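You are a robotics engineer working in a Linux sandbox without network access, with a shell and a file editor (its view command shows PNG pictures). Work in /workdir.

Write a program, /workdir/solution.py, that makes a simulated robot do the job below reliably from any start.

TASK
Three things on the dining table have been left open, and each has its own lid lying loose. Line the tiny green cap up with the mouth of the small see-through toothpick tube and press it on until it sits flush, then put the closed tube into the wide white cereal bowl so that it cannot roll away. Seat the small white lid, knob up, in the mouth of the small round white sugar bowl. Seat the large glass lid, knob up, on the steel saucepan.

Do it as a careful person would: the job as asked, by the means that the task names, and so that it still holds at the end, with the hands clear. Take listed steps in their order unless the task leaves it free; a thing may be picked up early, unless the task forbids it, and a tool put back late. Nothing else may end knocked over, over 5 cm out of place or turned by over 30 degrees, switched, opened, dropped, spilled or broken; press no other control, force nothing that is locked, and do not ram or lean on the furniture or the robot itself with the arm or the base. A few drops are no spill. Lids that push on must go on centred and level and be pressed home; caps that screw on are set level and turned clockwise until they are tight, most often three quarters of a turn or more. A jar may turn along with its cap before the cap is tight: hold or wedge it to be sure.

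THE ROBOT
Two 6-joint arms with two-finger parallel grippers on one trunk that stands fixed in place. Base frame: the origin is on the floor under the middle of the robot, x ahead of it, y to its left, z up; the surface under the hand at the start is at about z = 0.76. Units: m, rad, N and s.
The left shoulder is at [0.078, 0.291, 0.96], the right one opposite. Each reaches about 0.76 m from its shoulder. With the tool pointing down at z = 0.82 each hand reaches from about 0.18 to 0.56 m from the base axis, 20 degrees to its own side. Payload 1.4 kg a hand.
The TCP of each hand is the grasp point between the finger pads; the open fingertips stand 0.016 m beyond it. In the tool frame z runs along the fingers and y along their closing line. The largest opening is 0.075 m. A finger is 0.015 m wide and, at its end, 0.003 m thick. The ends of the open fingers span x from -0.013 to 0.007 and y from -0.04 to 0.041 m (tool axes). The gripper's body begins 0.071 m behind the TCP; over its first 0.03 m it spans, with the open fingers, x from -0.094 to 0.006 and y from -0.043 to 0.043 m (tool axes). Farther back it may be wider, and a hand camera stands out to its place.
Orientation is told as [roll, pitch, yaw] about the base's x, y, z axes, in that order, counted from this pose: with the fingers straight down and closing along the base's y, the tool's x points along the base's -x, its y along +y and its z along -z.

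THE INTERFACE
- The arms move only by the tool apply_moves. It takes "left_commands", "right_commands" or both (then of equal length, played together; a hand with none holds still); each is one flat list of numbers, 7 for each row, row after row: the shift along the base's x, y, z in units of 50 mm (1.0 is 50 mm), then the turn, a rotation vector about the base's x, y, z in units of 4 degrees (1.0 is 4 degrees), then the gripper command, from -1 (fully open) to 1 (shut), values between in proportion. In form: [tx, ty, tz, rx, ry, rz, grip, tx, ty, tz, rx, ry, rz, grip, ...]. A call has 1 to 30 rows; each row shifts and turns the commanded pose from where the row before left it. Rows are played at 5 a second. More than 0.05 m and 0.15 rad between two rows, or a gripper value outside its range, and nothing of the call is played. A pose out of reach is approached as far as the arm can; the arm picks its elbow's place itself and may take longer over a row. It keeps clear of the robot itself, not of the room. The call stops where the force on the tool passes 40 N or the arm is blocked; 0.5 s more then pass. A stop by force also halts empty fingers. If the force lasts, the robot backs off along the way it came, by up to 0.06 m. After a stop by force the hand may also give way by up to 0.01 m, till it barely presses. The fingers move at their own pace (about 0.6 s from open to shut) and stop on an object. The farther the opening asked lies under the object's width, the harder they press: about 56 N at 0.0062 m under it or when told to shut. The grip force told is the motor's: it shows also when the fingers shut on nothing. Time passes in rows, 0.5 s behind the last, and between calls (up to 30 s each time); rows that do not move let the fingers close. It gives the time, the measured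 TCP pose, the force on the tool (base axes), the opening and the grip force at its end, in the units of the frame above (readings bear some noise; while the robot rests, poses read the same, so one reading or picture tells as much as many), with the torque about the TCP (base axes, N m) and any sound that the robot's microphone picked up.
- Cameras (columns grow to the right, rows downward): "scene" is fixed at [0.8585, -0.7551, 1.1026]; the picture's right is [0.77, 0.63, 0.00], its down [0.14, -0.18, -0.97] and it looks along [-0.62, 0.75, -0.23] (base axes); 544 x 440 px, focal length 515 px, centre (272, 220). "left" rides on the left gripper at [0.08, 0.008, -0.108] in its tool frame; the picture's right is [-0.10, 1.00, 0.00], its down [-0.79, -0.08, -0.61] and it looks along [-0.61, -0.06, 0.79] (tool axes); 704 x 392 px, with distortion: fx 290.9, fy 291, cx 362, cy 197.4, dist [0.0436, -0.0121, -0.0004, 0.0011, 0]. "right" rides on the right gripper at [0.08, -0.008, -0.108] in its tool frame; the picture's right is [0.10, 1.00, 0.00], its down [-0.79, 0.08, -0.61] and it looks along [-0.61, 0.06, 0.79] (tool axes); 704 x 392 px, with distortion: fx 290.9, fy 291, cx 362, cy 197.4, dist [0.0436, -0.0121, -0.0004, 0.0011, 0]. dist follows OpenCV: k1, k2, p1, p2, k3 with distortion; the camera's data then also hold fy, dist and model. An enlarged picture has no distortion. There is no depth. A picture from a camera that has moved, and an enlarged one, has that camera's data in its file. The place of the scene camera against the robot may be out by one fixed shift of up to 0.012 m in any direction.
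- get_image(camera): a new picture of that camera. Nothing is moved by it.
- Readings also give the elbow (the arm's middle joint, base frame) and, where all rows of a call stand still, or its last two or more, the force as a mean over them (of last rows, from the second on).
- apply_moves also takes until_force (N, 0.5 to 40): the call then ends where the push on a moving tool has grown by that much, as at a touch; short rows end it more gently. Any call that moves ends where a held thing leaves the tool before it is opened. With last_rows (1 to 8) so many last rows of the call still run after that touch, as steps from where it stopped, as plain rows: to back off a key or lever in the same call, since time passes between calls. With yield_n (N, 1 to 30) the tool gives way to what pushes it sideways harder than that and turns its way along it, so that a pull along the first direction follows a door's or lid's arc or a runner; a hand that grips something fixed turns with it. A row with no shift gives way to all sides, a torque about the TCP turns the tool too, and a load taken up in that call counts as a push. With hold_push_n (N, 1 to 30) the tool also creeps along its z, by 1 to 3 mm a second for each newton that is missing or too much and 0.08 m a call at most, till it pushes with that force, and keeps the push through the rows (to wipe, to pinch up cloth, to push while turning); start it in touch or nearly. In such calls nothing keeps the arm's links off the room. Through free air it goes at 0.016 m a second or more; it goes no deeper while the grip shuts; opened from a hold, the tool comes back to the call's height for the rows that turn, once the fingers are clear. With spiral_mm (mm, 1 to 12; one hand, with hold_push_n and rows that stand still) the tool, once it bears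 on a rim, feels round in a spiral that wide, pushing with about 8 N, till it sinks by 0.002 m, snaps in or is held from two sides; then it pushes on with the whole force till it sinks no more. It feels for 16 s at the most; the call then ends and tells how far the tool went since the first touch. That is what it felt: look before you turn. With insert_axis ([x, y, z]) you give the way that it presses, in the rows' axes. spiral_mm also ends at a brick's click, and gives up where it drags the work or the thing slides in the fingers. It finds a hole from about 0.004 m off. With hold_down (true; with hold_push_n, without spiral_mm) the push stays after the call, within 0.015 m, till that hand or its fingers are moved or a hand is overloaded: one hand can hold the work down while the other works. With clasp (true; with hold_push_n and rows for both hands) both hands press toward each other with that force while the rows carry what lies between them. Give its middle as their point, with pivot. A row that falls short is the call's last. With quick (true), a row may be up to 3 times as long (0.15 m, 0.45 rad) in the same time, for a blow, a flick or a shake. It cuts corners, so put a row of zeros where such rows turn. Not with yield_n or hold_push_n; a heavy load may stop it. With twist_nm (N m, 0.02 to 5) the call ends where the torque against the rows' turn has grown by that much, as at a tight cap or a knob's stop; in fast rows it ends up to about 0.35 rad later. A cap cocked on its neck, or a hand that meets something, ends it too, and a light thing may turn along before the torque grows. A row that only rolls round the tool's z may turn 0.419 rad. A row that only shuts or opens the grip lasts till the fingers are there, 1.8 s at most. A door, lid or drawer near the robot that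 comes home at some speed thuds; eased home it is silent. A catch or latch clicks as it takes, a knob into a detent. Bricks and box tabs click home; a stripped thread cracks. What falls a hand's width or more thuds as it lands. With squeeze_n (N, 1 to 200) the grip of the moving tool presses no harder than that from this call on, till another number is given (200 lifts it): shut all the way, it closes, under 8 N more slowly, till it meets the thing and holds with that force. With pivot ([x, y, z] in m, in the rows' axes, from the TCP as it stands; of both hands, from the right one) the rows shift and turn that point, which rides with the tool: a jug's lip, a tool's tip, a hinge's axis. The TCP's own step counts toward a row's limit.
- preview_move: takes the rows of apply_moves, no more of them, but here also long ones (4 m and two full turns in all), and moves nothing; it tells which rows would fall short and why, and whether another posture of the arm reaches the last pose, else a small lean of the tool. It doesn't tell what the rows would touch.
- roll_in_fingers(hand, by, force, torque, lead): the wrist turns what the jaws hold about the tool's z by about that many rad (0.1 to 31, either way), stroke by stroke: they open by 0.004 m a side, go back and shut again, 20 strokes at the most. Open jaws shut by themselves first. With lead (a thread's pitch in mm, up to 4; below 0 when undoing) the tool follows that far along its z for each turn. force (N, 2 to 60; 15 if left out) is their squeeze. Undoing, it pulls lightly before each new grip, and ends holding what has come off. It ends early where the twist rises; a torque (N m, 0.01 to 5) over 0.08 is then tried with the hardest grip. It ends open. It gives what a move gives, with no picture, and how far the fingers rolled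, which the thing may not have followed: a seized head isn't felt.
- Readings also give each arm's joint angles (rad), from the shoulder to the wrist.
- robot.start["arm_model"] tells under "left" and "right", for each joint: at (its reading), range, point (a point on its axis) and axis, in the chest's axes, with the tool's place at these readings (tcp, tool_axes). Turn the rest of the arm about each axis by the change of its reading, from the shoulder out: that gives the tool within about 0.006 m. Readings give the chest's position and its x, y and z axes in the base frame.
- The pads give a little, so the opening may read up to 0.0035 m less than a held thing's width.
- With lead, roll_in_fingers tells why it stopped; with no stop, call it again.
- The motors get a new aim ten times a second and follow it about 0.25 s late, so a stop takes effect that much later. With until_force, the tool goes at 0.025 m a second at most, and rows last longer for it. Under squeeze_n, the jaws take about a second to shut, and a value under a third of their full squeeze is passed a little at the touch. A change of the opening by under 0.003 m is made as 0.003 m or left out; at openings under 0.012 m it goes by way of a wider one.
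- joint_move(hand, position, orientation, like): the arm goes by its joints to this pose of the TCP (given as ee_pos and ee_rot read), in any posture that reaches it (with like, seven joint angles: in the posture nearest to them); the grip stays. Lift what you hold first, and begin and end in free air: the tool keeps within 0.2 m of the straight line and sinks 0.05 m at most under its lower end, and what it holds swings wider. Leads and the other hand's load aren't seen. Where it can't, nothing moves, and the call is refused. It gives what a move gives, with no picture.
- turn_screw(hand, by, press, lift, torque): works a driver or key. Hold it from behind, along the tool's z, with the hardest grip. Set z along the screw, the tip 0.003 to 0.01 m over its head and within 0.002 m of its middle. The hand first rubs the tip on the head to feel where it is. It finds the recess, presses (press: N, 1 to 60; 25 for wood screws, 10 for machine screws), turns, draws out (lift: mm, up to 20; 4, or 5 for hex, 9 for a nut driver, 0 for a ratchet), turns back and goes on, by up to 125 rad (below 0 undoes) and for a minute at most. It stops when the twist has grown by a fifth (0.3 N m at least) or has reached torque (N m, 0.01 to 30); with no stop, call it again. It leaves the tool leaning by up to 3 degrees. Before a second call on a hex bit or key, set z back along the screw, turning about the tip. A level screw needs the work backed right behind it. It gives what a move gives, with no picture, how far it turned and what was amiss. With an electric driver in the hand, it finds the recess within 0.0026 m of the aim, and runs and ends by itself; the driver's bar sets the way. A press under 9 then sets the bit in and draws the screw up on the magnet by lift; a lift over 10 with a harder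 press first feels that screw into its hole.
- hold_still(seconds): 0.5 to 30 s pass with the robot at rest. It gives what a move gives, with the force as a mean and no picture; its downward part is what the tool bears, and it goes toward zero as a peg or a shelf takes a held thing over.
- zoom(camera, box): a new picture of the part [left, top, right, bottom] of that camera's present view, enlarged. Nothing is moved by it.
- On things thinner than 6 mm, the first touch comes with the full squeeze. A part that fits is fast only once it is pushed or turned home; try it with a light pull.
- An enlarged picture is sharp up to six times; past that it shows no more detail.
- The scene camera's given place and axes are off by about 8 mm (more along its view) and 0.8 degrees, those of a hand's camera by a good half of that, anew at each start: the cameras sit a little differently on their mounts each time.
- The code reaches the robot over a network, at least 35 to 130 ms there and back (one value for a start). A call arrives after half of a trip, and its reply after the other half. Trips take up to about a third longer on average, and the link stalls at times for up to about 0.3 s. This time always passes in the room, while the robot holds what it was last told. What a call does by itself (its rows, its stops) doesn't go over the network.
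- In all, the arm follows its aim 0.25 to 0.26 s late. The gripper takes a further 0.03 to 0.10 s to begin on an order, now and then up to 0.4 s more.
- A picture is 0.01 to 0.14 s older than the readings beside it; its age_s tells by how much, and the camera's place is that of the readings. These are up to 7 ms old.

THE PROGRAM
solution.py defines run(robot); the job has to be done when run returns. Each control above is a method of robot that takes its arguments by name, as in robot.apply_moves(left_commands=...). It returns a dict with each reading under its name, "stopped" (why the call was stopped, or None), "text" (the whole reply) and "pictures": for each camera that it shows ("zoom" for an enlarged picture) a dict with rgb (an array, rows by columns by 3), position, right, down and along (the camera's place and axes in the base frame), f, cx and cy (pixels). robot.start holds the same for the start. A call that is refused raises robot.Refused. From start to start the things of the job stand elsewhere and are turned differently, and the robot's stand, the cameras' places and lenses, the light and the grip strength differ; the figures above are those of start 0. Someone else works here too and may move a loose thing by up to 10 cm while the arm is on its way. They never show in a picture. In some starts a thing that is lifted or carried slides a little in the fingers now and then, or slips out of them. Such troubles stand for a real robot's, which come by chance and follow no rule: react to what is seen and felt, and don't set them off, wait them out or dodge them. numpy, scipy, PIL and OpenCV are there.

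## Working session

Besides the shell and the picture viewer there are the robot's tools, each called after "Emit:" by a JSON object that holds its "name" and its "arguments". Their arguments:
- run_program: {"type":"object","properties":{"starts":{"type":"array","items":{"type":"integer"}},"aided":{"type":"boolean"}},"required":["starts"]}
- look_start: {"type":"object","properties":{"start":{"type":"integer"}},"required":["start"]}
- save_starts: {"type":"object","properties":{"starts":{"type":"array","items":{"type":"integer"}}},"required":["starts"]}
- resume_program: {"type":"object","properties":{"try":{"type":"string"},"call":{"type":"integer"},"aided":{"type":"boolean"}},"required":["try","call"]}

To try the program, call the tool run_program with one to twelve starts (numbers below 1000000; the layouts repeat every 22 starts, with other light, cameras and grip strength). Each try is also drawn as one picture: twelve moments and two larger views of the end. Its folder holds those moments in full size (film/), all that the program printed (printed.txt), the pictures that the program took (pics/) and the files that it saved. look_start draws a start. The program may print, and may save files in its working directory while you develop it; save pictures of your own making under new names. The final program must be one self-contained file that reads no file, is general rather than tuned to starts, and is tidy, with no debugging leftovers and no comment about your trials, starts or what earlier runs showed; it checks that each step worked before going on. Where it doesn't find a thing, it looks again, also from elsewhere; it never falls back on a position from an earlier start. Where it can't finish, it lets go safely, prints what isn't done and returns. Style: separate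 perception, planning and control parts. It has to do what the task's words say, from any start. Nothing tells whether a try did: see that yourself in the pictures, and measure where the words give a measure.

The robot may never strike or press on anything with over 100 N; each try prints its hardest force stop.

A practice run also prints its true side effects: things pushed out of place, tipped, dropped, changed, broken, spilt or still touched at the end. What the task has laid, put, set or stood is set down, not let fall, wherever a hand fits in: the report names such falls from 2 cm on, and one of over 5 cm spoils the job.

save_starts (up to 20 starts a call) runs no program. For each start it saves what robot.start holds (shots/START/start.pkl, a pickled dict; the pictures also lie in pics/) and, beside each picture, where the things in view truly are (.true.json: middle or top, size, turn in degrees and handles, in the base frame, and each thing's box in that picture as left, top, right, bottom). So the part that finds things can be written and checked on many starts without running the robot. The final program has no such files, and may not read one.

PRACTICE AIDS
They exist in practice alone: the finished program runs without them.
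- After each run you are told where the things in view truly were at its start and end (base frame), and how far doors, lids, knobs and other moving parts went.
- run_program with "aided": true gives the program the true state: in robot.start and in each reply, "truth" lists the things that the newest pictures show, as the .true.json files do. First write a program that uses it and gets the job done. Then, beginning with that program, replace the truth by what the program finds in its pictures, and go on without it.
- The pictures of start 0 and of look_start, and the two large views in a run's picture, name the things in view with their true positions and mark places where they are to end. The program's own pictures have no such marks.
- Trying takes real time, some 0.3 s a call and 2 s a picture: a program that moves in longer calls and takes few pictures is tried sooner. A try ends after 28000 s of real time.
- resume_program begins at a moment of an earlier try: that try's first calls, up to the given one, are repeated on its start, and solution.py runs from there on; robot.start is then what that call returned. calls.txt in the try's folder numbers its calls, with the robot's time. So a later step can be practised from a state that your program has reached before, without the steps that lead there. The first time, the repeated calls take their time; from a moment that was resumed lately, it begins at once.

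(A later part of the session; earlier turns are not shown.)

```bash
        spots.sort(key=lambda spot: np.linalg.norm(spot - thing.middle) + thing.small * np.linalg.norm(spot - [0.44, 0, TABLE]))
        choices = []
        for spot in spots[:12:3]:
            for R in thing.kind.rests:
                place = pose(R, spot + UP * shape.resting_height(R) - R @ shape.middle)
                way = self.easiest(hand, thing, raised(place, 1.5 * MM), thing.local)
                if np.isfinite(way.merit):
                    again = self.grasp(thing, self.world.hands.values(), place=place)
                    choices.append((way.merit + (again.merit if again else -9), way.pose))
            if choices and max(merit for merit, _ in choices) > 0:
                break
        return max(choices, key=lambda choice: choice[0])[1] if choices else None

    def viewpoint(self, hand, point, distance, across=None):
        """A near tool pose whose camera has the point in free view, if asked from the side of the axis `across`."""
        heading = heading_of(point[:2] - hand.kinematics.base)
        axes = np.array([tool_axes(heading + turn * DEG, tilt * DEG, spin * DEG) for turn in range(-90, 91, 15)
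                         for tilt in range(0, 81, 10) for spin in range(-90, 91, 30)])
        sight = axes @ unit([-0.28, 0, 1])
        poses = np.array([pose(R, point - distance * way - R @ hand.mount[:3, 3]) for R, way in zip(axes, sight)])
        slant = 0 if across is None else np.abs(sight @ across)
        steps = np.array([difference(T, hand.pose) for T in poses])
        merits = -np.linalg.norm(steps[:, :3], axis=1) - 0.1 * np.linalg.norm(steps[:, 3:], axis=1) - 0.2 * slant
        merits[(hand.margin(poses) < 0.05) | (slant > 0.5)] = -np.inf
        surface, things = self.load(hand), [thing for thing in self.standing() if not thing.small]

        def fits(k):
            lines = point - sight[k, None] * np.linspace(0.012, distance, 30)[:, None]
            blocking = [thing for thing in things if clearance(point[None], [thing]) > 6 * MM]
            return ((self.room(poses[k], hand.opening) > 0.02) & (self.gap_to_other(hand, carried(poses[k], surface)) > 0.025)
                    & (self.gap_to_other(hand, lines) > 0.01) & (clearance(lines, blocking) > 4 * MM))

        best = first_fitting(merits, fits)
        return None if best is None else poses[best]

    def lookouts(self):
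        """Hands and tool poses whose cameras cover the table's work area between them."""
        views = [(0.40, 0.20, 1.04, -15, 25), (0.33, 0.17, 1.04, -30, 0), (0.42, 0.33, 1.04, 5, 20), (0.47, 0.11, 1.0, -35, 20),
                 (0.30, 0.33, 1.04, 10, -10), (0.52, 0.26, 1.02, -10, 30), (0.36, 0.06, 1.0, -10, 10)]
        return [(hand, pose(tool_axes(hand.sign * heading * DEG, tilt * DEG), [x, hand.sign * y, z]))
                for x, y, z, heading, tilt in views for hand in self.world.hands.values()]

    def parking(self, hand):
        return pose(tool_axes(0, 15 * DEG), [0.34, hand.sign * 0.33, 1.02])

    def out_of_way(self, hand, work):
        """Where a hand is to wait while the other goes to the tool pose `work`; None if it can stay."""
        def aside(T):
            return hand.sign * (T[..., 1, 3] - work[1, 3])

        if not self.world.held_by(hand):
            return self.parking(hand) if aside(hand.pose) < 0.26 else None
        if aside(hand.pose) > 0.15:
            return None
        base, now = hand.kinematics.base, hand.pose[:3, 3]
        shifts = np.array(list(itertools.product((0, -0.05, -0.1), hand.sign * np.arange(0.02, 0.4, 0.02), (0, 0.03, 0.06, 0.1))))
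        poses = np.array([advanced(hand.pose, np.r_[shift, 0, 0, heading_of((now + shift)[:2] - base) - heading_of(now[:2] - base)])
                          for shift in shifts])
        merits = np.array([3 * min(self.free_floor(T[:3, 3]), 0.04) - 2 * max(0.38 - T[0, 3], 0) for T in poses])
        merits -= np.linalg.norm(shifts, axis=1) + shifts[:, 2]
        merits[(aside(poses) < 0.16) | (hand.margin(poses) < 0.03)] = -np.inf
        best = first_fitting(merits, lambda k: clearance(carried(poses[k], self.load(hand)), self.standing()) > 0.025)
        return self.parking(hand) if best is None else poses[best]

    def route(self, hand, goal):
        """Tool poses that lead up, across and down to the goal. A load crosses no higher than it has to."""
        points, things = self.load(hand), self.standing()

        def lowest(T):
            return apply(T, points)[:, 2].min()

        all_known = all(thing.sure for thing in self.world.things.values() if not thing.small)
        floor = np.clip(lowest(goal), TABLE + 0.028, CLUTTER_TOP) if self.world.held_by(hand) and all_known else CLUTTER_TOP
        for level in floor + np.arange(0, 0.13, 0.015):
            first, last = (raised(T, max(0.0, level - lowest(T))) for T in (hand.pose, goal))
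            across = hand.kinematics.sweep(first, last)
            swept = carried(np.array([first] + across), points).reshape(-1, 3)
            if swept[:, 2].min() > floor - 0.008 and clearance(swept, things) > 0.018:
                break
        return [first] + across + [goal]


E
cat > src/g_control.py <<'E'
# ---------------------------------------------------------------------------------------------------------------------
# Control
# ---------------------------------------------------------------------------------------------------------------------

class Trouble(Exception):
    """Something went wrong that a new attempt may mend."""


class Arms:
    """Moves the hands to true poses, and passes the readings on to the world."""

    ROW_UNITS = np.repeat([0.05, 4 * DEG], 3)
    STIFFNESS = np.array([80.0, 80, 80, 10, 10, 10])

    def __init__(self, robot, world):
        self.robot, self.world = robot, world
        self.aims = {hand: hand.reading for hand in world.hands.values()}
        self.grips = dict.fromkeys(self.aims, -1.0)
        self.sounds = []

    @staticmethod
    def rows(step, pace):
        count = max(1, int(np.ceil(max(np.linalg.norm(step[:3]) / 0.04, np.linalg.norm(step[3:]) / 0.13) / pace)))
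        return [step / count] * count

    def commands(self, tables):
        return {hand.side + "_commands": [float(value) for step in table for value in (*step / self.ROW_UNITS, self.grips[hand])]
                for hand, table in tables.items()}

    def play(self, steps, rest=2, **options):
        """Plays the hands' steps together and lets them come to rest."""
        count = max(map(len, steps.values())) + rest
        for first in range(0, count, 30):
            tables = {hand: (list(own) + [np.zeros(6)] * count)[first:min(first + 30, count)] for hand, own in steps.items()}
            reply = self.robot.apply_moves(**self.commands(tables), **options)
            for hand, table in tables.items():
                for step in table:
                    self.aims[hand] = advanced(self.aims[hand], step)
            self.note(reply)
            if reply["stopped"]:
                self.aims.update({hand: hand.reading for hand in steps})
                self.note(self.robot.hold_still(seconds=1.0))
            self.check_loads()
            if reply["stopped"]:
                raise Trouble(reply["stopped"])

    def note(self, reply):
        self.world.note_readings(reply)
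        self.sounds += [line for line in reply["text"].splitlines() if line.startswith("heard")]

    def check_loads(self):
        lost = [thing for hand in self.aims if hand.opening < 8 * MM for thing in self.world.held_by(hand)]
        for thing in lost:
            self.world.lose(thing)
        if lost:
            raise Trouble(f"the {lost[0].name} slipped out of the fingers")

    def pushing(self, hand, reading, force, point):
        """The aim at which the arm's soft joints, standing as at `reading`, push with a force at a point of the tool frame."""
        q = hand.kinematics.joints(reading)[0]
        motion, twists = hand.kinematics.chain(q)
        torques = twists.T @ np.r_[force, np.cross(apply(reading, point), force)]
        return hand.kinematics.chain(q + torques / self.STIFFNESS)[0] @ inverse(motion) @ reading

    def aim_for(self, hand, goal):
        """The aim that takes a hand, with the weight that it bears, to a true pose."""
        aim = hand.reading_for(goal)
        for thing in self.world.held_by(hand):
            aim = self.pushing(hand, aim, UP * thing.kind.weight, apply(thing.local, thing.shape.middle))
        return aim

    def follow(self, hand, path, pace=1.0):
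        """Takes a hand straight from one true pose of the path to the next."""
        aims = [self.aims[hand]] + [self.aim_for(hand, T) for T in path]
        steps = [step for step in map(difference, aims[1:], aims) if np.abs(step).max() > 1e-4]
        self.play({hand: [row for step in steps for row in self.rows(step, pace)]})

    def nudge(self, hand, *steps, pace=0.25):
        """Moves a hand's aim on by these steps, which keeps what it has gained on friction and sag."""
        self.play({hand: [row for step in steps for row in self.rows(step, pace)]}, rest=1)

    def settle(self, hand, goal, tolerance=MM, tries=5):
        """Nudges a hand until it is at a true pose. Returns whether it got there."""
        for attempt in range(tries + 1):
            error = difference(goal, hand.pose)
            if np.linalg.norm(error[:3]) < tolerance and np.linalg.norm(error[3:]) < tolerance / 0.05:
                return True
            if attempt < tries:
                self.nudge(hand, error)
        return False

    def relax(self, hand, sink=0.0):
        """Takes the strain off an arm by aiming where it is, or a little lower."""
        self.nudge(hand, difference(raised(hand.reading, -sink), self.aims[hand]), pace=0.15)

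    def open(self, hand, opening=Gripper.WIDEST):
        self.grips[hand] = 1 - 2 * opening / Gripper.WIDEST
        self.play({hand: []}, rest=3)

    def shut(self, hand, squeeze):
        self.grips[hand] = 1.0
        self.play({hand: [np.zeros(6)]}, squeeze_n=squeeze)

    def press_together(self, hand, other, point, direction, forces):
        """Has `hand` push along a direction and `other` push back at the same point, with each of the forces in turn
        until a snap is heard, and then eases off. Returns whether it snapped."""
        stands = {own: (own.reading, own.reading[:3, :3] @ own.pose[:3, :3].T @ direction * sign, apply(inverse(own.pose), point))
                  for own, sign in ((hand, 1), (other, -1))}

        def ramp(force):
            return {own: [difference(self.pushing(own, reading, force * way, at), self.aims[own]) / 7] * 7
                    for own, (reading, way, at) in stands.items()}

        self.sounds.clear()
        for force in forces:
            preview = self.robot.preview_move(**self.commands(ramp(force)))
            self.play(ramp(force), rest=3)
            if any("snap" in sound for sound in self.sounds):
                break
        self.play(ramp(1.5))
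        return any("snap" in sound for sound in self.sounds)


E
cat > src/h_job.py <<'E'
# ---------------------------------------------------------------------------------------------------------------------
# The job: skills that join perception, planning and control, and the steps made of them
# ---------------------------------------------------------------------------------------------------------------------

def need(result, otherwise):
    """Passes on a result, or raises Trouble if there is none."""
    if result is None or result is False:
        raise Trouble(otherwise)
    return result


class Skills:
    """Finding, taking, carrying and setting down things."""

    def __init__(self, robot):
        self.world = World(robot.start)
        self.eyes, self.planner, self.arms = Eyes(robot, self.world), Planner(self.world), Arms(robot, self.world)
        self.hands, self.things = list(self.world.hands.values()), self.world.things
        self.lookouts = itertools.cycle(self.planner.lookouts())

    def free_hands(self):
        return [hand for hand in self.hands if not self.world.held_by(hand)]

    def go(self, hand, goal):
        held = self.world.held_by(hand)
        self.arms.follow(hand, self.planner.route(hand, goal), 0.7 if held else 1.0)
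        for thing in held:
            self.world.loosen(thing, 0.2)

    def travel(self, hand, goal):
        """Takes a hand to a tool pose, once the other is out of its way."""
        other = self.world.other(hand)
        aside = self.planner.out_of_way(other, goal)
        if aside is not None:
            self.go(other, aside)
        self.go(hand, goal)

    def locate(self, *things):
        """Looks from one place after another until all these things are found. Returns whether they were."""
        for thing in things:
            if not thing.sure and thing.last_seen is not None and self.free_hands():
                self.look_at(thing.last_seen, 0.26, *things)
        for hand, lookout in itertools.islice(self.lookouts, len(self.planner.lookouts())):
            if all(thing.sure for thing in things):
                break
            if hand in self.free_hands():
                self.travel(hand, lookout)
                self.eyes.glance(hand, *things)
        return all(thing.sure for thing in things)

    def require(self, *things):
        if not all(thing.sure for thing in things) and not self.locate(*things):
            raise Trouble("can't find the " + " or the ".join(thing.name for thing in things if not thing.sure))

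    def look_at(self, point, distance, *wanted):
        """Has the nearest free hand look at a point. Returns that hand, or None if none can."""
        for hand in sorted(self.free_hands(), key=lambda hand: np.linalg.norm(hand.pose[:3, 3] - point)):
            viewpoint = self.planner.viewpoint(hand, point, distance)
            if viewpoint is not None:
                self.travel(hand, viewpoint)
                self.eyes.glance(hand, *wanted)
                return hand

    def confirm(self, hand, *things):
        """Makes sure from close by that the things are where they are believed to be."""
        seen = self.eyes.inspect(hand, *things)
        if not all(seen):
            seen = self.eyes.inspect(hand, *things)
        for thing, there in zip(things, seen):
            if not there and not thing.holder:
                thing.sure = False
        need(all(seen), "the " + things[np.argmin(seen)].name + " isn't where it was")

    def close_in(self, hand, thing, local, near):
        """Brings an open hand from close by round a thing, watching it all the way, and grips it."""
        grip = GRIPS[thing.name]

        def goal():
            return tool_for(thing.pose, local, near)

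        self.arms.open(hand, grip.width + SPREAD)
        for distance in (0.03, 0.012):
            self.arms.follow(hand, [ahead(goal(), -distance)], 0.5)
            self.confirm(hand, thing)
        self.arms.settle(hand, goal(), 1.5 * MM, 3)
        self.confirm(hand, thing)
        self.arms.settle(hand, goal(), 1.2 * MM, 4)
        need(np.linalg.norm(difference(goal(), hand.pose)[:3]) < 3.5 * MM or None, f"the fingers didn't get round the {thing.name}")
        off = apply(inverse(hand.pose) @ thing.pose, UP * grip.station) - apply(local, UP * grip.station)
        self.arms.shut(hand, grip.squeeze)
        if abs(hand.opening - grip.width) > 4 * MM:
            self.arms.open(hand, grip.width + SPREAD)
            self.world.loosen(thing)
            raise Trouble(f"the grip on the {thing.name} missed")
        self.world.place(thing, hand.pose @ shifted(local, off * [1, 0, 1]), np.array([1.5, 0.4, 1.5]) * MM,
                         np.array([1, 2, 1]) * DEG, hand)

    def pick(self, thing, hands, target=lambda: None, leans=None):
        """Takes a thing up with one of the hands, in such a way that it can be set down at `target`."""
        grasp = None
        for _ in range(4):
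            self.require(thing)
            planned = need(self.planner.grasp(thing, hands, target(), leans), f"no way to grip the {thing.name}")
            if grasp and planned.hand is grasp.hand and np.linalg.norm(difference(planned.pose, grasp.pose) * np.repeat([1, 0.06], 3)) < 0.025:
                break
            grasp = planned
            if grasp.hand.opening < Gripper.WIDEST - MM:
                self.arms.open(grasp.hand)
            self.travel(grasp.hand, raised(ahead(grasp.pose, -0.05), 0.025))
            self.eyes.glance(grasp.hand)
            if not all(self.eyes.inspect(grasp.hand, thing)):
                thing.sure, grasp = False, None
                self.eyes.glance(planned.hand, thing)
        else:
            raise Trouble(f"the {thing.name} can't be made out from close by")
        hand = planned.hand
        self.close_in(hand, thing, planned.local, planned.pose)
        back = 0.02 if thing.small else 0.0
        self.arms.follow(hand, [raised(ahead(hand.pose, -back / 2), 0.012), raised(ahead(hand.pose, -back), 0.028)], 0.35)
        self.world.jolt(hand)
        self.eyes.inspect(hand, thing)

    def let_go(self, hand, opening, shift, turn):
        """Opens a hand; what it held then stands about there, with these standard errors."""
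        self.world.jolt(hand)
        for thing in self.world.held_by(hand):
            self.world.place(thing, thing.pose, shift, turn)
        self.arms.open(hand, opening)

    def lower(self, hand, goal):
        """Lowers a held thing onto what bears it at the tool pose `goal`, and takes the strain off the arm."""
        self.arms.nudge(hand, difference(raised(goal, -3 * MM), hand.pose), pace=0.1)
        self.arms.relax(hand, 2 * MM)

    def put_down(self, hand):
        """Sets what a hand holds down on the table."""
        thing = self.world.held_by(hand)[0]
        goal = need(self.planner.resting_place(thing), f"no free place for the {thing.name}")
        self.travel(hand, raised(goal, 0.025))
        self.eyes.glance(hand)
        self.arms.settle(hand, raised(goal, 5 * MM), 2 * MM, 3)
        self.lower(hand, goal)
        self.let_go(hand, GRIPS[thing.name].width + SPREAD, 3 * MM, 4 * DEG)
        self.arms.follow(hand, [ahead(hand.pose, -0.05)], 0.5)
        thing.sure = False

    def fetch(self, thing, hands, target=lambda: None):
        """Picks a thing up; one that lies so that it can't be gripped for its use is first laid anew."""
        self.require(thing)
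        if thing.small and not self.planner.grasp(thing, hands):
            for hand in self.hands:
                if self.world.held_by(hand) and not self.planner.grasp(thing, hands, leans=ANY_LEAN):
                    self.put_down(hand)
            self.pick(thing, self.free_hands(), leans=ANY_LEAN)
            self.put_down(thing.holder)
        self.pick(thing, hands, target)

    def park(self):
        for hand in self.free_hands():
            if np.linalg.norm(difference(self.planner.parking(hand), hand.pose)[:3]) > 0.05:
                self.go(hand, self.planner.parking(hand))


class Capping:
    """Puts the cap on the tube, with one in each hand."""

    TILT = 15 * DEG

    def __init__(self, skills):
        self.skills, self.world, self.eyes, self.arms, self.planner = skills, skills.world, skills.eyes, skills.arms, skills.planner
        self.tube, self.cap, self.closed = (skills.things[name] for name in ("tube", "cap", "closed tube"))

    def watch(self):
        """Looks at tube and cap from both hands. Returns whether each was seen from the hand that holds the other."""
        return [self.eyes.inspect(own.holder, own, other)[1] for own, other in ((self.tube, self.cap), (self.cap, self.tube))]

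    def mouth(self):
        """The tube's mouth, with z along the tube and x away from the camera of the cap's hand."""
        z = self.tube.axis
        y = unit(np.cross(z, self.tube.middle - self.cap.holder.camera[:3, 3]))
        return pose(np.column_stack([np.cross(y, z), y, z]), apply(self.tube.pose, UP * self.tube.shape.height))

    def offer(self, x, z, tilt):
        """The tool pose that has the cap's rim at x, z (mm) from the mouth, with its far side tilted up."""
        place = self.mouth() @ pose(rotation([0, -tilt, 0]), np.array([x, 0, z]) * MM)
        return tool_for(place, self.cap.local, self.cap.holder.pose)

    def rim(self):
        """Where the middle of the cap's rim is (mm) from the mouth."""
        return apply(inverse(self.mouth()), self.cap.pose[:3, 3]) / MM

    def fetch_both(self):
        self.skills.require(self.tube, self.cap)
        hand = self.planner.pair_hands(self.tube, self.cap)
        for thing, own in ((self.cap, self.world.other(hand)), (self.tube, hand)):
            if not thing.holder:
                self.skills.fetch(thing, [own])

    def line_up(self):
        """Brings the cap, tilted, just before the mouth."""
        tube, cap, hand = self.tube, self.cap, self.cap.holder
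        poses = self.planner.meeting(tube, cap)
        if poses is None:
            self.skills.put_down(hand)
            self.skills.put_down(tube.holder)
            raise Trouble("the hands can't bring cap and tube together as they hold them")
        self.skills.travel(tube.holder, poses[0])
        self.skills.go(hand, shifted(poses[1], tube.axis * 0.065))
        for z, tilt in ((25, self.TILT), (11, self.TILT)):
            need(any(self.watch()), "cap and tube can't be made out together")
            self.arms.follow(hand, [self.offer(-3, z, tilt)], 0.4)
        for _ in range(6):
            seen = self.watch()
            if any(seen) and np.all(np.abs(self.rim() - [-3, 0, 5.5]) < [1.3, 0.9, 1.5]):
                return
            self.arms.settle(hand, self.offer(-3, 5.5, self.TILT), 0.8 * MM, 3)
        need(any(seen), "cap and tube can't be made out together")

    def slide_on(self):
        """Hooks the cap's low side over the neck, rights it and slides it down. The soft arms take up the excess."""
        hand = self.cap.holder
        aims = [self.offer(x, z, tilt * self.TILT) for x, z, tilt in ((-3, 5.5, 1), (-3, -1.5, 1), (3, -4.5, 1), (3.5, -7, 0), (3.5, -17, 0))]
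        self.arms.nudge(hand, *map(difference, aims[1:], aims), pace=0.07)
        for _ in range(2):
            for thing in (self.tube, self.cap):
                self.world.loosen(thing, 0.15)
            self.watch()
            rim = self.rim()
            if np.linalg.norm(rim[:2]) < 2.5 and rim[2] < -9:
                return
            if np.linalg.norm(rim[:2]) > 2.5 or rim[2] > -3:
                break
            self.arms.nudge(hand, np.r_[-self.tube.axis * 7 * MM, 0, 0, 0], pace=0.07)
        self.arms.follow(hand, [shifted(hand.pose, self.tube.axis * 0.04)], 0.25)
        raise Trouble("the cap didn't go over the neck")

    def gap(self, hand):
        """How far (m) the cap stands off from flush, as the free hand sees it from the side; None if it can't tell."""
        for _ in range(2):
            viewpoint = self.planner.viewpoint(hand, apply(self.tube.pose, UP * CAP_HOME), 0.16, self.tube.axis)
            if viewpoint is None:
                break
            self.arms.follow(hand, hand.kinematics.sweep(hand.pose, viewpoint), 0.6)
            gap = self.eyes.cap_gap(hand, self.tube, self.cap)
            if gap is not None:
                return gap

    def press_home(self):
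        """Presses the cap until it snaps, lets go of it and looks whether it sits flush."""
        tube, cap, hand, local = self.tube, self.cap, self.cap.holder, self.cap.local
        for forces in ((12, 15, 18), (15, 19), (17, 21)):
            snapped = self.arms.press_together(hand, tube.holder, cap.middle, -tube.axis, forces)
            pressing = hand.pose
            self.world.place(cap, ahead(tube.pose, CAP_HOME), 2 * MM, 2 * DEG, tube.holder)
            self.arms.open(hand, GRIPS["cap"].width + SPREAD)
            self.arms.follow(hand, [shifted(pressing, tube.axis * 0.04)], 0.4)
            for own in self.skills.hands:
                self.world.jolt(own)
            gap = self.gap(hand)
            if snapped if gap is None else gap < (1.3 if snapped else 0.7) * MM:
                self.world.place(self.closed, tube.pose, np.array([1.5, 0.4, 1.5]) * MM, np.array([1, 2, 1]) * DEG, tube.holder)
                self.world.forget(tube)
                self.world.forget(cap)
                return
            self.arms.follow(hand, hand.kinematics.sweep(hand.pose, shifted(pressing, tube.axis * 0.04)), 0.6)
            self.skills.close_in(hand, cap, local, pressing)
        self.arms.follow(hand, [shifted(hand.pose, tube.axis * 0.04)], 0.25)
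        raise Trouble("the cap won't go home")

    def __call__(self):
        self.fetch_both()
        self.line_up()
        self.slide_on()
        self.press_home()


class Job:
    ATTEMPTS = 6

    def __init__(self, robot):
        self.skills = skills = Skills(robot)
        self.world, self.eyes, self.arms, self.planner, self.things = skills.world, skills.eyes, skills.arms, skills.planner, skills.things

    def survey(self):
        for hand, view in self.eyes.wide.items():
            self.eyes.calibrate(hand, view)
            self.eyes.review(hand, view)
        self.skills.locate(*(thing for thing in self.things.values() if thing.name != "closed tube"))

    def stow_tube(self):
        """Lays the closed tube in the cereal bowl."""
        skills, tube, bowl = self.skills, self.things["closed tube"], self.things["cereal bowl"]
        skills.require(tube, bowl)
        if self.in_bowl(tube, bowl):
            return
        if not tube.holder:
            skills.fetch(tube, skills.free_hands())
        hand = tube.holder

        def bedding():
            return need(self.planner.bedding(hand, tube.local, tube, bowl), "the hand can't reach into the cereal bowl")

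        skills.travel(hand, raised(bedding(), 0.075))
        self.eyes.glance(hand)
        self.eyes.inspect(hand, tube)
        skills.confirm(hand, bowl)
        goal = bedding()
        skills.go(hand, raised(goal, 0.075))
        self.arms.follow(hand, [raised(goal, 0.035), raised(goal, 0.012)], 0.5)
        self.arms.settle(hand, goal, 2.5 * MM, 3)
        skills.let_go(hand, 0.036, 8 * MM, 10 * DEG)
        self.arms.follow(hand, [raised(ahead(hand.pose, -0.008), 0.008), raised(ahead(hand.pose, -0.015), 0.085)], 0.4)
        self.world.lose(tube)
        self.arms.open(hand)
        skills.look_at(bowl.middle, 0.2, tube)
        skills.require(tube)
        need(self.in_bowl(tube, bowl), "the tube isn't in the cereal bowl")

    @staticmethod
    def in_bowl(tube, bowl):
        return bool(not tube.holder and np.linalg.norm((tube.middle - bowl.middle)[:2]) < 0.6 * bowl.shape.radius)

    @staticmethod
    def seated(lid, vessel):
        off = lid.pose[:3, 3] - ahead(vessel.pose, SEATS[lid.name])[:3, 3]
        return bool(not lid.holder and np.linalg.norm(off[:2]) < 0.07 * lid.shape.radius and abs(off[2]) < 4 * MM
                    and angle_between(lid.axis, vessel.axis) < np.arctan(2.6 * MM / lid.shape.radius) + 0.6 * DEG)

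    def seat_lid(self, lid, vessel):
        """Seats a lid, knob up, on its vessel."""
        skills = self.skills
        skills.require(lid, vessel)
        if self.seated(lid, vessel):
            return

        def seat():
            return along_axis(vessel.pose[:3, 3] + UP * SEATS[lid.name])

        if not lid.holder:
            skills.fetch(lid, skills.free_hands(), seat)
        hand = lid.holder
        skills.require(vessel)
        way = self.planner.easiest(hand, lid, seat(), lid.local)
        if not np.isfinite(way.merit):
            skills.put_down(hand)
            raise Trouble(f"the {vessel.name} is out of reach with the {lid.name} held so")

        def goal(height):
            return raised(tool_for(seat(), lid.local, way.pose), height)

        skills.travel(hand, goal(0.035))
        planned = seat()
        self.eyes.glance(hand)
        skills.confirm(hand, lid, vessel)
        need(bool(np.linalg.norm(difference(seat(), planned)[:3]) < 0.025), f"the {vessel.name} has moved")
        for height, tolerance in ((0.02, 3 * MM), (0.013, MM)):
            self.arms.settle(hand, goal(height), tolerance, 4)
            skills.confirm(hand, lid, vessel)
        self.arms.settle(hand, goal(0.012), MM, 4)
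        skills.lower(hand, goal(0))
        skills.let_go(hand, GRIPS[lid.name].width + SPREAD, 3 * MM, 3 * DEG)
        self.arms.follow(hand, [raised(ahead(hand.pose, -0.02), 0.003), raised(ahead(hand.pose, -0.05), 0.035)], 0.4)
        self.arms.open(hand)
        skills.confirm(hand, lid, vessel)
        need(self.seated(lid, vessel), f"the {lid.name} doesn't sit right")

    def attempt(self, name, step, *things):
        """Tries a step until it works. Returns whether it did."""
        for _ in range(self.ATTEMPTS):
            try:
                step(*things)
                return True
            except Trouble as trouble:
                print(f"{name}: {trouble}")
        self.free_hands()
        return False

    def free_hands(self):
        for hand in self.skills.hands:
            if self.world.held_by(hand):
                self.skills.put_down(hand)

    def run(self):
        things = self.things
        self.survey()
        done = {"cap on the tube": self.attempt("cap", Capping(self.skills))}
        done["tube in the cereal bowl"] = done["cap on the tube"] and self.attempt("tube", self.stow_tube)
        for lid, vessel in (("sugar lid", "sugar bowl"), ("glass lid", "saucepan")):
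            done[f"{lid} on the {vessel}"] = self.attempt(lid, self.seat_lid, things[lid], things[vessel])
        self.skills.park()
        missing = [name for name, ok in done.items() if not ok]
        print("Not done: " + ", ".join(missing) if missing else "All done.")


def run(robot):
    Job(robot).run()
E
python3 - <<'E'
s=open('src/d_world.py').read()
s=s.replace('''        self.side = side
''','''        self.side, self.sign = side, 1 if side == "left" else -1
''')
s=s.replace('''        self.holder, self.local, self.sure = None, None, False

''','''        self.holder, self.local, self.sure, self.last_seen = None, None, False, None

''')
s=s.replace('''    def loosen(self''','''    def lose(self, thing):
        """Forgets a thing that has fallen, but for the place on the table under it."""
        thing.last_seen = thing.middle * [1, 1, 0] + UP * (TABLE + 0.01)
        self.forget(thing)

    def loosen(self''')
s=s.replace('''    def _reset(self''','''    def other(self, hand):
        return next(other for other in self.hands.values() if other is not hand)

    def held_by(self, hand):
        return [thing for thing in self.things.values() if thing.holder is hand]

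    def _reset(self''')
s=s.replace('''        self.P -= gain @ information @ J @ self.P
        self.P = (self.P + self.P.T) / 2
''','''        self.P -= gain @ information @ J @ self.P
        self.P = (self.P + self.P.T) / 2
        thing.sure, thing.last_seen = True, thing.middle
''')
open('src/d_world.py','w').write(s)
s=open('src/b_models.py').read()
s=s.replace('''    @classmethod
    def surface(cls, opening):
        """Points along the edges of all parts."""
        points = np.vstack([a + np.linspace(0, 1, 5)[:, None] * (b - a)
                            for hull in cls.hulls(opening) for a, b in itertools.combinations(hull, 2)])
''','''    @classmethod
    def surface(cls, opening):
        """Points along the edges of all parts."""
        return cls._surface(round(opening, 3))

    @classmethod
    @functools.lru_cache
    def _surface(cls, opening):
        points = np.vstack([a + np.linspace(0, 1, 5)[:, None] * (b - a)
                            for hull in cls.hulls(opening) for a, b in itertools.combinations(hull, 2)])
''')
open('src/b_models.py','w').write(s)
s=open('src/a_geo.py').read().replace('import itertools','import functools\nimport itertools'); open('src/a_geo.py','w').write(s)
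E
cat > t18.py <<'E'
exec(open('/workdir/lib.py').read())
class F: pass
def mm(v): return np.round(np.asarray(v)*1000).astype(int)
def lean(g): return '--' if g is None else f"{g.hand.side[0]}{np.degrees(np.arctan2(-g.local[0,2],-g.local[2,2])):.0f}/{apply(g.local,UP*0)[2]*0+g.merit:.2f}"
for n in range(int(sys.argv[1]),int(sys.argv[2])):
    st=start_of(n); tr=truth_of(n); W=World(st); P=Planner(W); t=W.things; t0=time.time(); H=list(W.hands.values())
    for k,T in tr.items(): W.rest(t[k],T,0.001)
    if len(tr)<7: print(n,'missing',set(t)-set(tr)); continue
    h=P.pair_hands(t['tube'],t['cap']); gt=P.grasp(t['tube'],[h]); gc=P.grasp(t['cap'],[W.other(h)]); out=[lean(gt),lean(gc)]
    if gt and gc:
        for g,k in((gt,'tube'),(gc,'cap')): g.hand.reading=g.pose; t[k].holder=g.hand; t[k].local=g.local
        m=P.meeting(t['tube'],t['cap']); T=m[0]@gt.local; out+=[f"meet{mm(T[:3,3])}{np.round(T[:3,2],1)} m{h.margin(m[0]):.2f},{gc.hand.margin(m[1]):.2f}"]
        for hh,loc in((h,gt.local),(gc.hand,ahead(gc.local,-CAP_HOME))):
            b=P.bedding(hh,loc,t['closed tube'],t['cereal bowl']); out.append('--' if b is None else f"bed{mm(apply(b@loc,t['closed tube'].shape.middle)-t['cereal bowl'].pose[:3,3])}")
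    W.forget(t['tube']); W.forget(t['cap'])
    for l,v in(('sugar lid','sugar bowl'),('glass lid','saucepan')): out.append(lean(P.grasp(t[l],H,ahead(t[v].pose,SEATS[l]))))
    print(n,*out,f'{time.time()-t0:.0f}s',flush=True)
E
export OMP_NUM_THREADS=1 OPENBLAS_NUM_THREADS=1; timeout 560 python3 t18.py 0 11 > v/o1.txt 2>&1 & timeout 560 python3 t18.py 11 22 > v/o2.txt 2>&1; wait; cat v/o1.txt v/o2.txt | tail -30
```

```text
0 r120/0.51 l20/0.61 meet[373   8 834][0.5 0.6 0.5] m0.65,0.57 bed[ 0  0 26] bed[ 0  0 23] r25/0.73 l25/0.73 1s
1 r130/0.27 l40/0.49 meet[543 -46 811][0.3 0.9 0.2] m0.60,0.58 -- bed[-10   5  56] r49/0.64 l56/0.51 1s
2 r120/0.49 l20/0.61 meet[440 -47 803][0.  0.9 0.3] m0.67,0.56 bed[ 0  0 32] bed[-10   5  23] r35/0.70 l25/0.72 1s
3 r130/0.42 l20/0.57 meet[480  -7 823][0.  0.9 0.3] m0.69,0.56 bed[ 0  0 53] bed[ 0  0 38] r49/0.63 l49/0.64 1s
4 r120/0.49 l20/0.60 meet[440 -47 803][0.  0.9 0.3] m0.67,0.56 bed[ 0  0 44] bed[ 0  0 38] r35/0.72 l42/0.68 1s
5 r120/0.52 l20/0.57 meet[ 440 -167  803][0.  0.9 0.3] m0.55,0.62 bed[ 0  0 32] bed[ 0  0 38] r42/0.67 l42/0.66 1s
6 r120/0.49 l20/0.61 meet[400  33 803][0.  0.9 0.3] m0.59,0.56 bed[ 0  0 32] bed[-10   5  23] r25/0.74 l25/0.72 1s
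7 r120/0.45 l20/0.60 meet[480  -7 803][0.  0.9 0.3] m0.69,0.56 bed[-9 -6 53] bed[ 0  0 38] r42/0.68 l35/0.69 1s
8 r120/0.52 l20/0.57 meet[ 440 -127  803][0.  0.9 0.3] m0.61,0.58 bed[ 0  0 32] bed[ 0  0 38] r42/0.67 l42/0.66 1s
9 r120/0.51 l20/0.59 meet[440 -87 803][0.  0.9 0.3] m0.63,0.56 bed[ 0  0 44] bed[ 0  0 38] r35/0.71 l42/0.68 1s
10 r120/0.45 l20/0.61 meet[440  33 803][0.  0.9 0.3] m0.58,0.58 bed[ 0  0 56] bed[-10   4  23] r35/0.69 l25/0.72 1s
11 r130/0.42 l20/0.57 meet[520 -49 831][0.  1.  0.2] m0.64,0.55 bed[ 0  0 62] bed[ 0  0 38] r35/0.70 l49/0.64 2s
12 r110/0.52 l20/0.59 meet[ 440 -122  794][0.  0.8 0.5] m0.57,0.94 bed[ 0  0 26] bed[ 0  0 38] r42/0.68 l35/0.70 1s
13 r110/0.52 l20/0.60 meet[414 -79 834][-0.3  0.8  0.5] m0.58,0.61 bed[ 0  0 26] bed[ 0  0 38] r25/0.74 l25/0.72 1s
14 r120/0.49 l20/0.61 meet[400  33 803][0.  0.9 0.3] m0.59,0.56 bed[ 0  0 44] bed[ 0  0 38] r35/0.71 l25/0.72 1s
15 r110/0.52 l20/0.59 meet[400 -87 803][0.  0.9 0.3] m0.63,0.58 bed[ 0  0 26] bed[ 0  0 38] r35/0.70 l35/0.69 1s
16 r130/0.38 l20/0.61 meet[480  -7 823][0.  0.9 0.3] m0.69,0.56 bed[ 0  0 53] bed[ 0  0 38] r42/0.68 l35/0.69 1s
17 r120/0.51 l20/0.61 meet[400  -7 803][0.  0.9 0.3] m0.57,0.63 bed[ 0  0 32] bed[ 0  0 38] r25/0.75 l25/0.71 1s
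18 r130/0.42 l20/0.57 meet[520 -47 823][0.  0.9 0.3] m0.60,0.56 bed[ 0  0 53] bed[ 0  0 38] r42/0.66 l49/0.64 1s
19 r120/0.48 l30/0.51 meet[464  -4 803][0.3 0.9 0.3] m0.66,0.58 bed[ 0  0 56] bed[-10   6  41] r35/0.74 l49/0.63 1s
20 r120/0.45 l20/0.60 meet[440  33 803][0.  0.9 0.3] m0.58,0.58 bed[ 0  0 56] bed[ 0  0 38] r42/0.66 l35/0.69 1s
21 r120/0.45 l20/0.60 meet[480  -7 803][0.  0.9 0.3] m0.69,0.56 bed[ 0  0 56] bed[ 0  0 38] r35/0.70 l35/0.69 1s
```

```bash
cd /workdir; ls; ls src exp; wc -l src/*.py exp/*.py; cat mkx.sh
```

```text
ba.py
camerr.pkl
cat.py
crop.py
dev.py
exp
lg
lib.py
mk.sh
mkx.sh
mont.py
pics
replay.py
runs
shots
show.py
solution.py
src
start0
t1.py
t10.py
t11.py
t12.py
t13.py
t14.py
t15.py
t16.py
t17.py
t18.py
t2.py
t3.py
t4.py
t5.py
t6.py
t7.py
t8.py
t9.py
tab.py
v
exp:
base0.py
e1.py
e2.py
e3.py
e4.py
e5.py
e6.py
e7.py
e8.py
hooks.py
x.py

src:
a_geo.py
b_models.py
c_vision.py
d_world.py
e_eyes.py
f_plan.py
g_control.py
geo.py
h_job.py
vis0.py
   112 src/a_geo.py
   232 src/b_models.py
   218 src/c_vision.py
   231 src/d_world.py
   216 src/e_eyes.py
   281 src/f_plan.py
   123 src/g_control.py
    86 src/geo.py
   396 src/h_job.py
   136 src/vis0.py
    34 exp/base0.py
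    16 exp/e1.py
    28 exp/e2.py
    67 exp/e3.py
    20 exp/e4.py
    17 exp/e5.py
    16 exp/e6.py
    28 exp/e7.py
     7 exp/e8.py
    79 exp/hooks.py
    62 exp/x.py
  2405 total
#!/bin/bash
cd /workdir; cat src/[a-g]_*.py "$@" exp/hooks.py > solution.py
```

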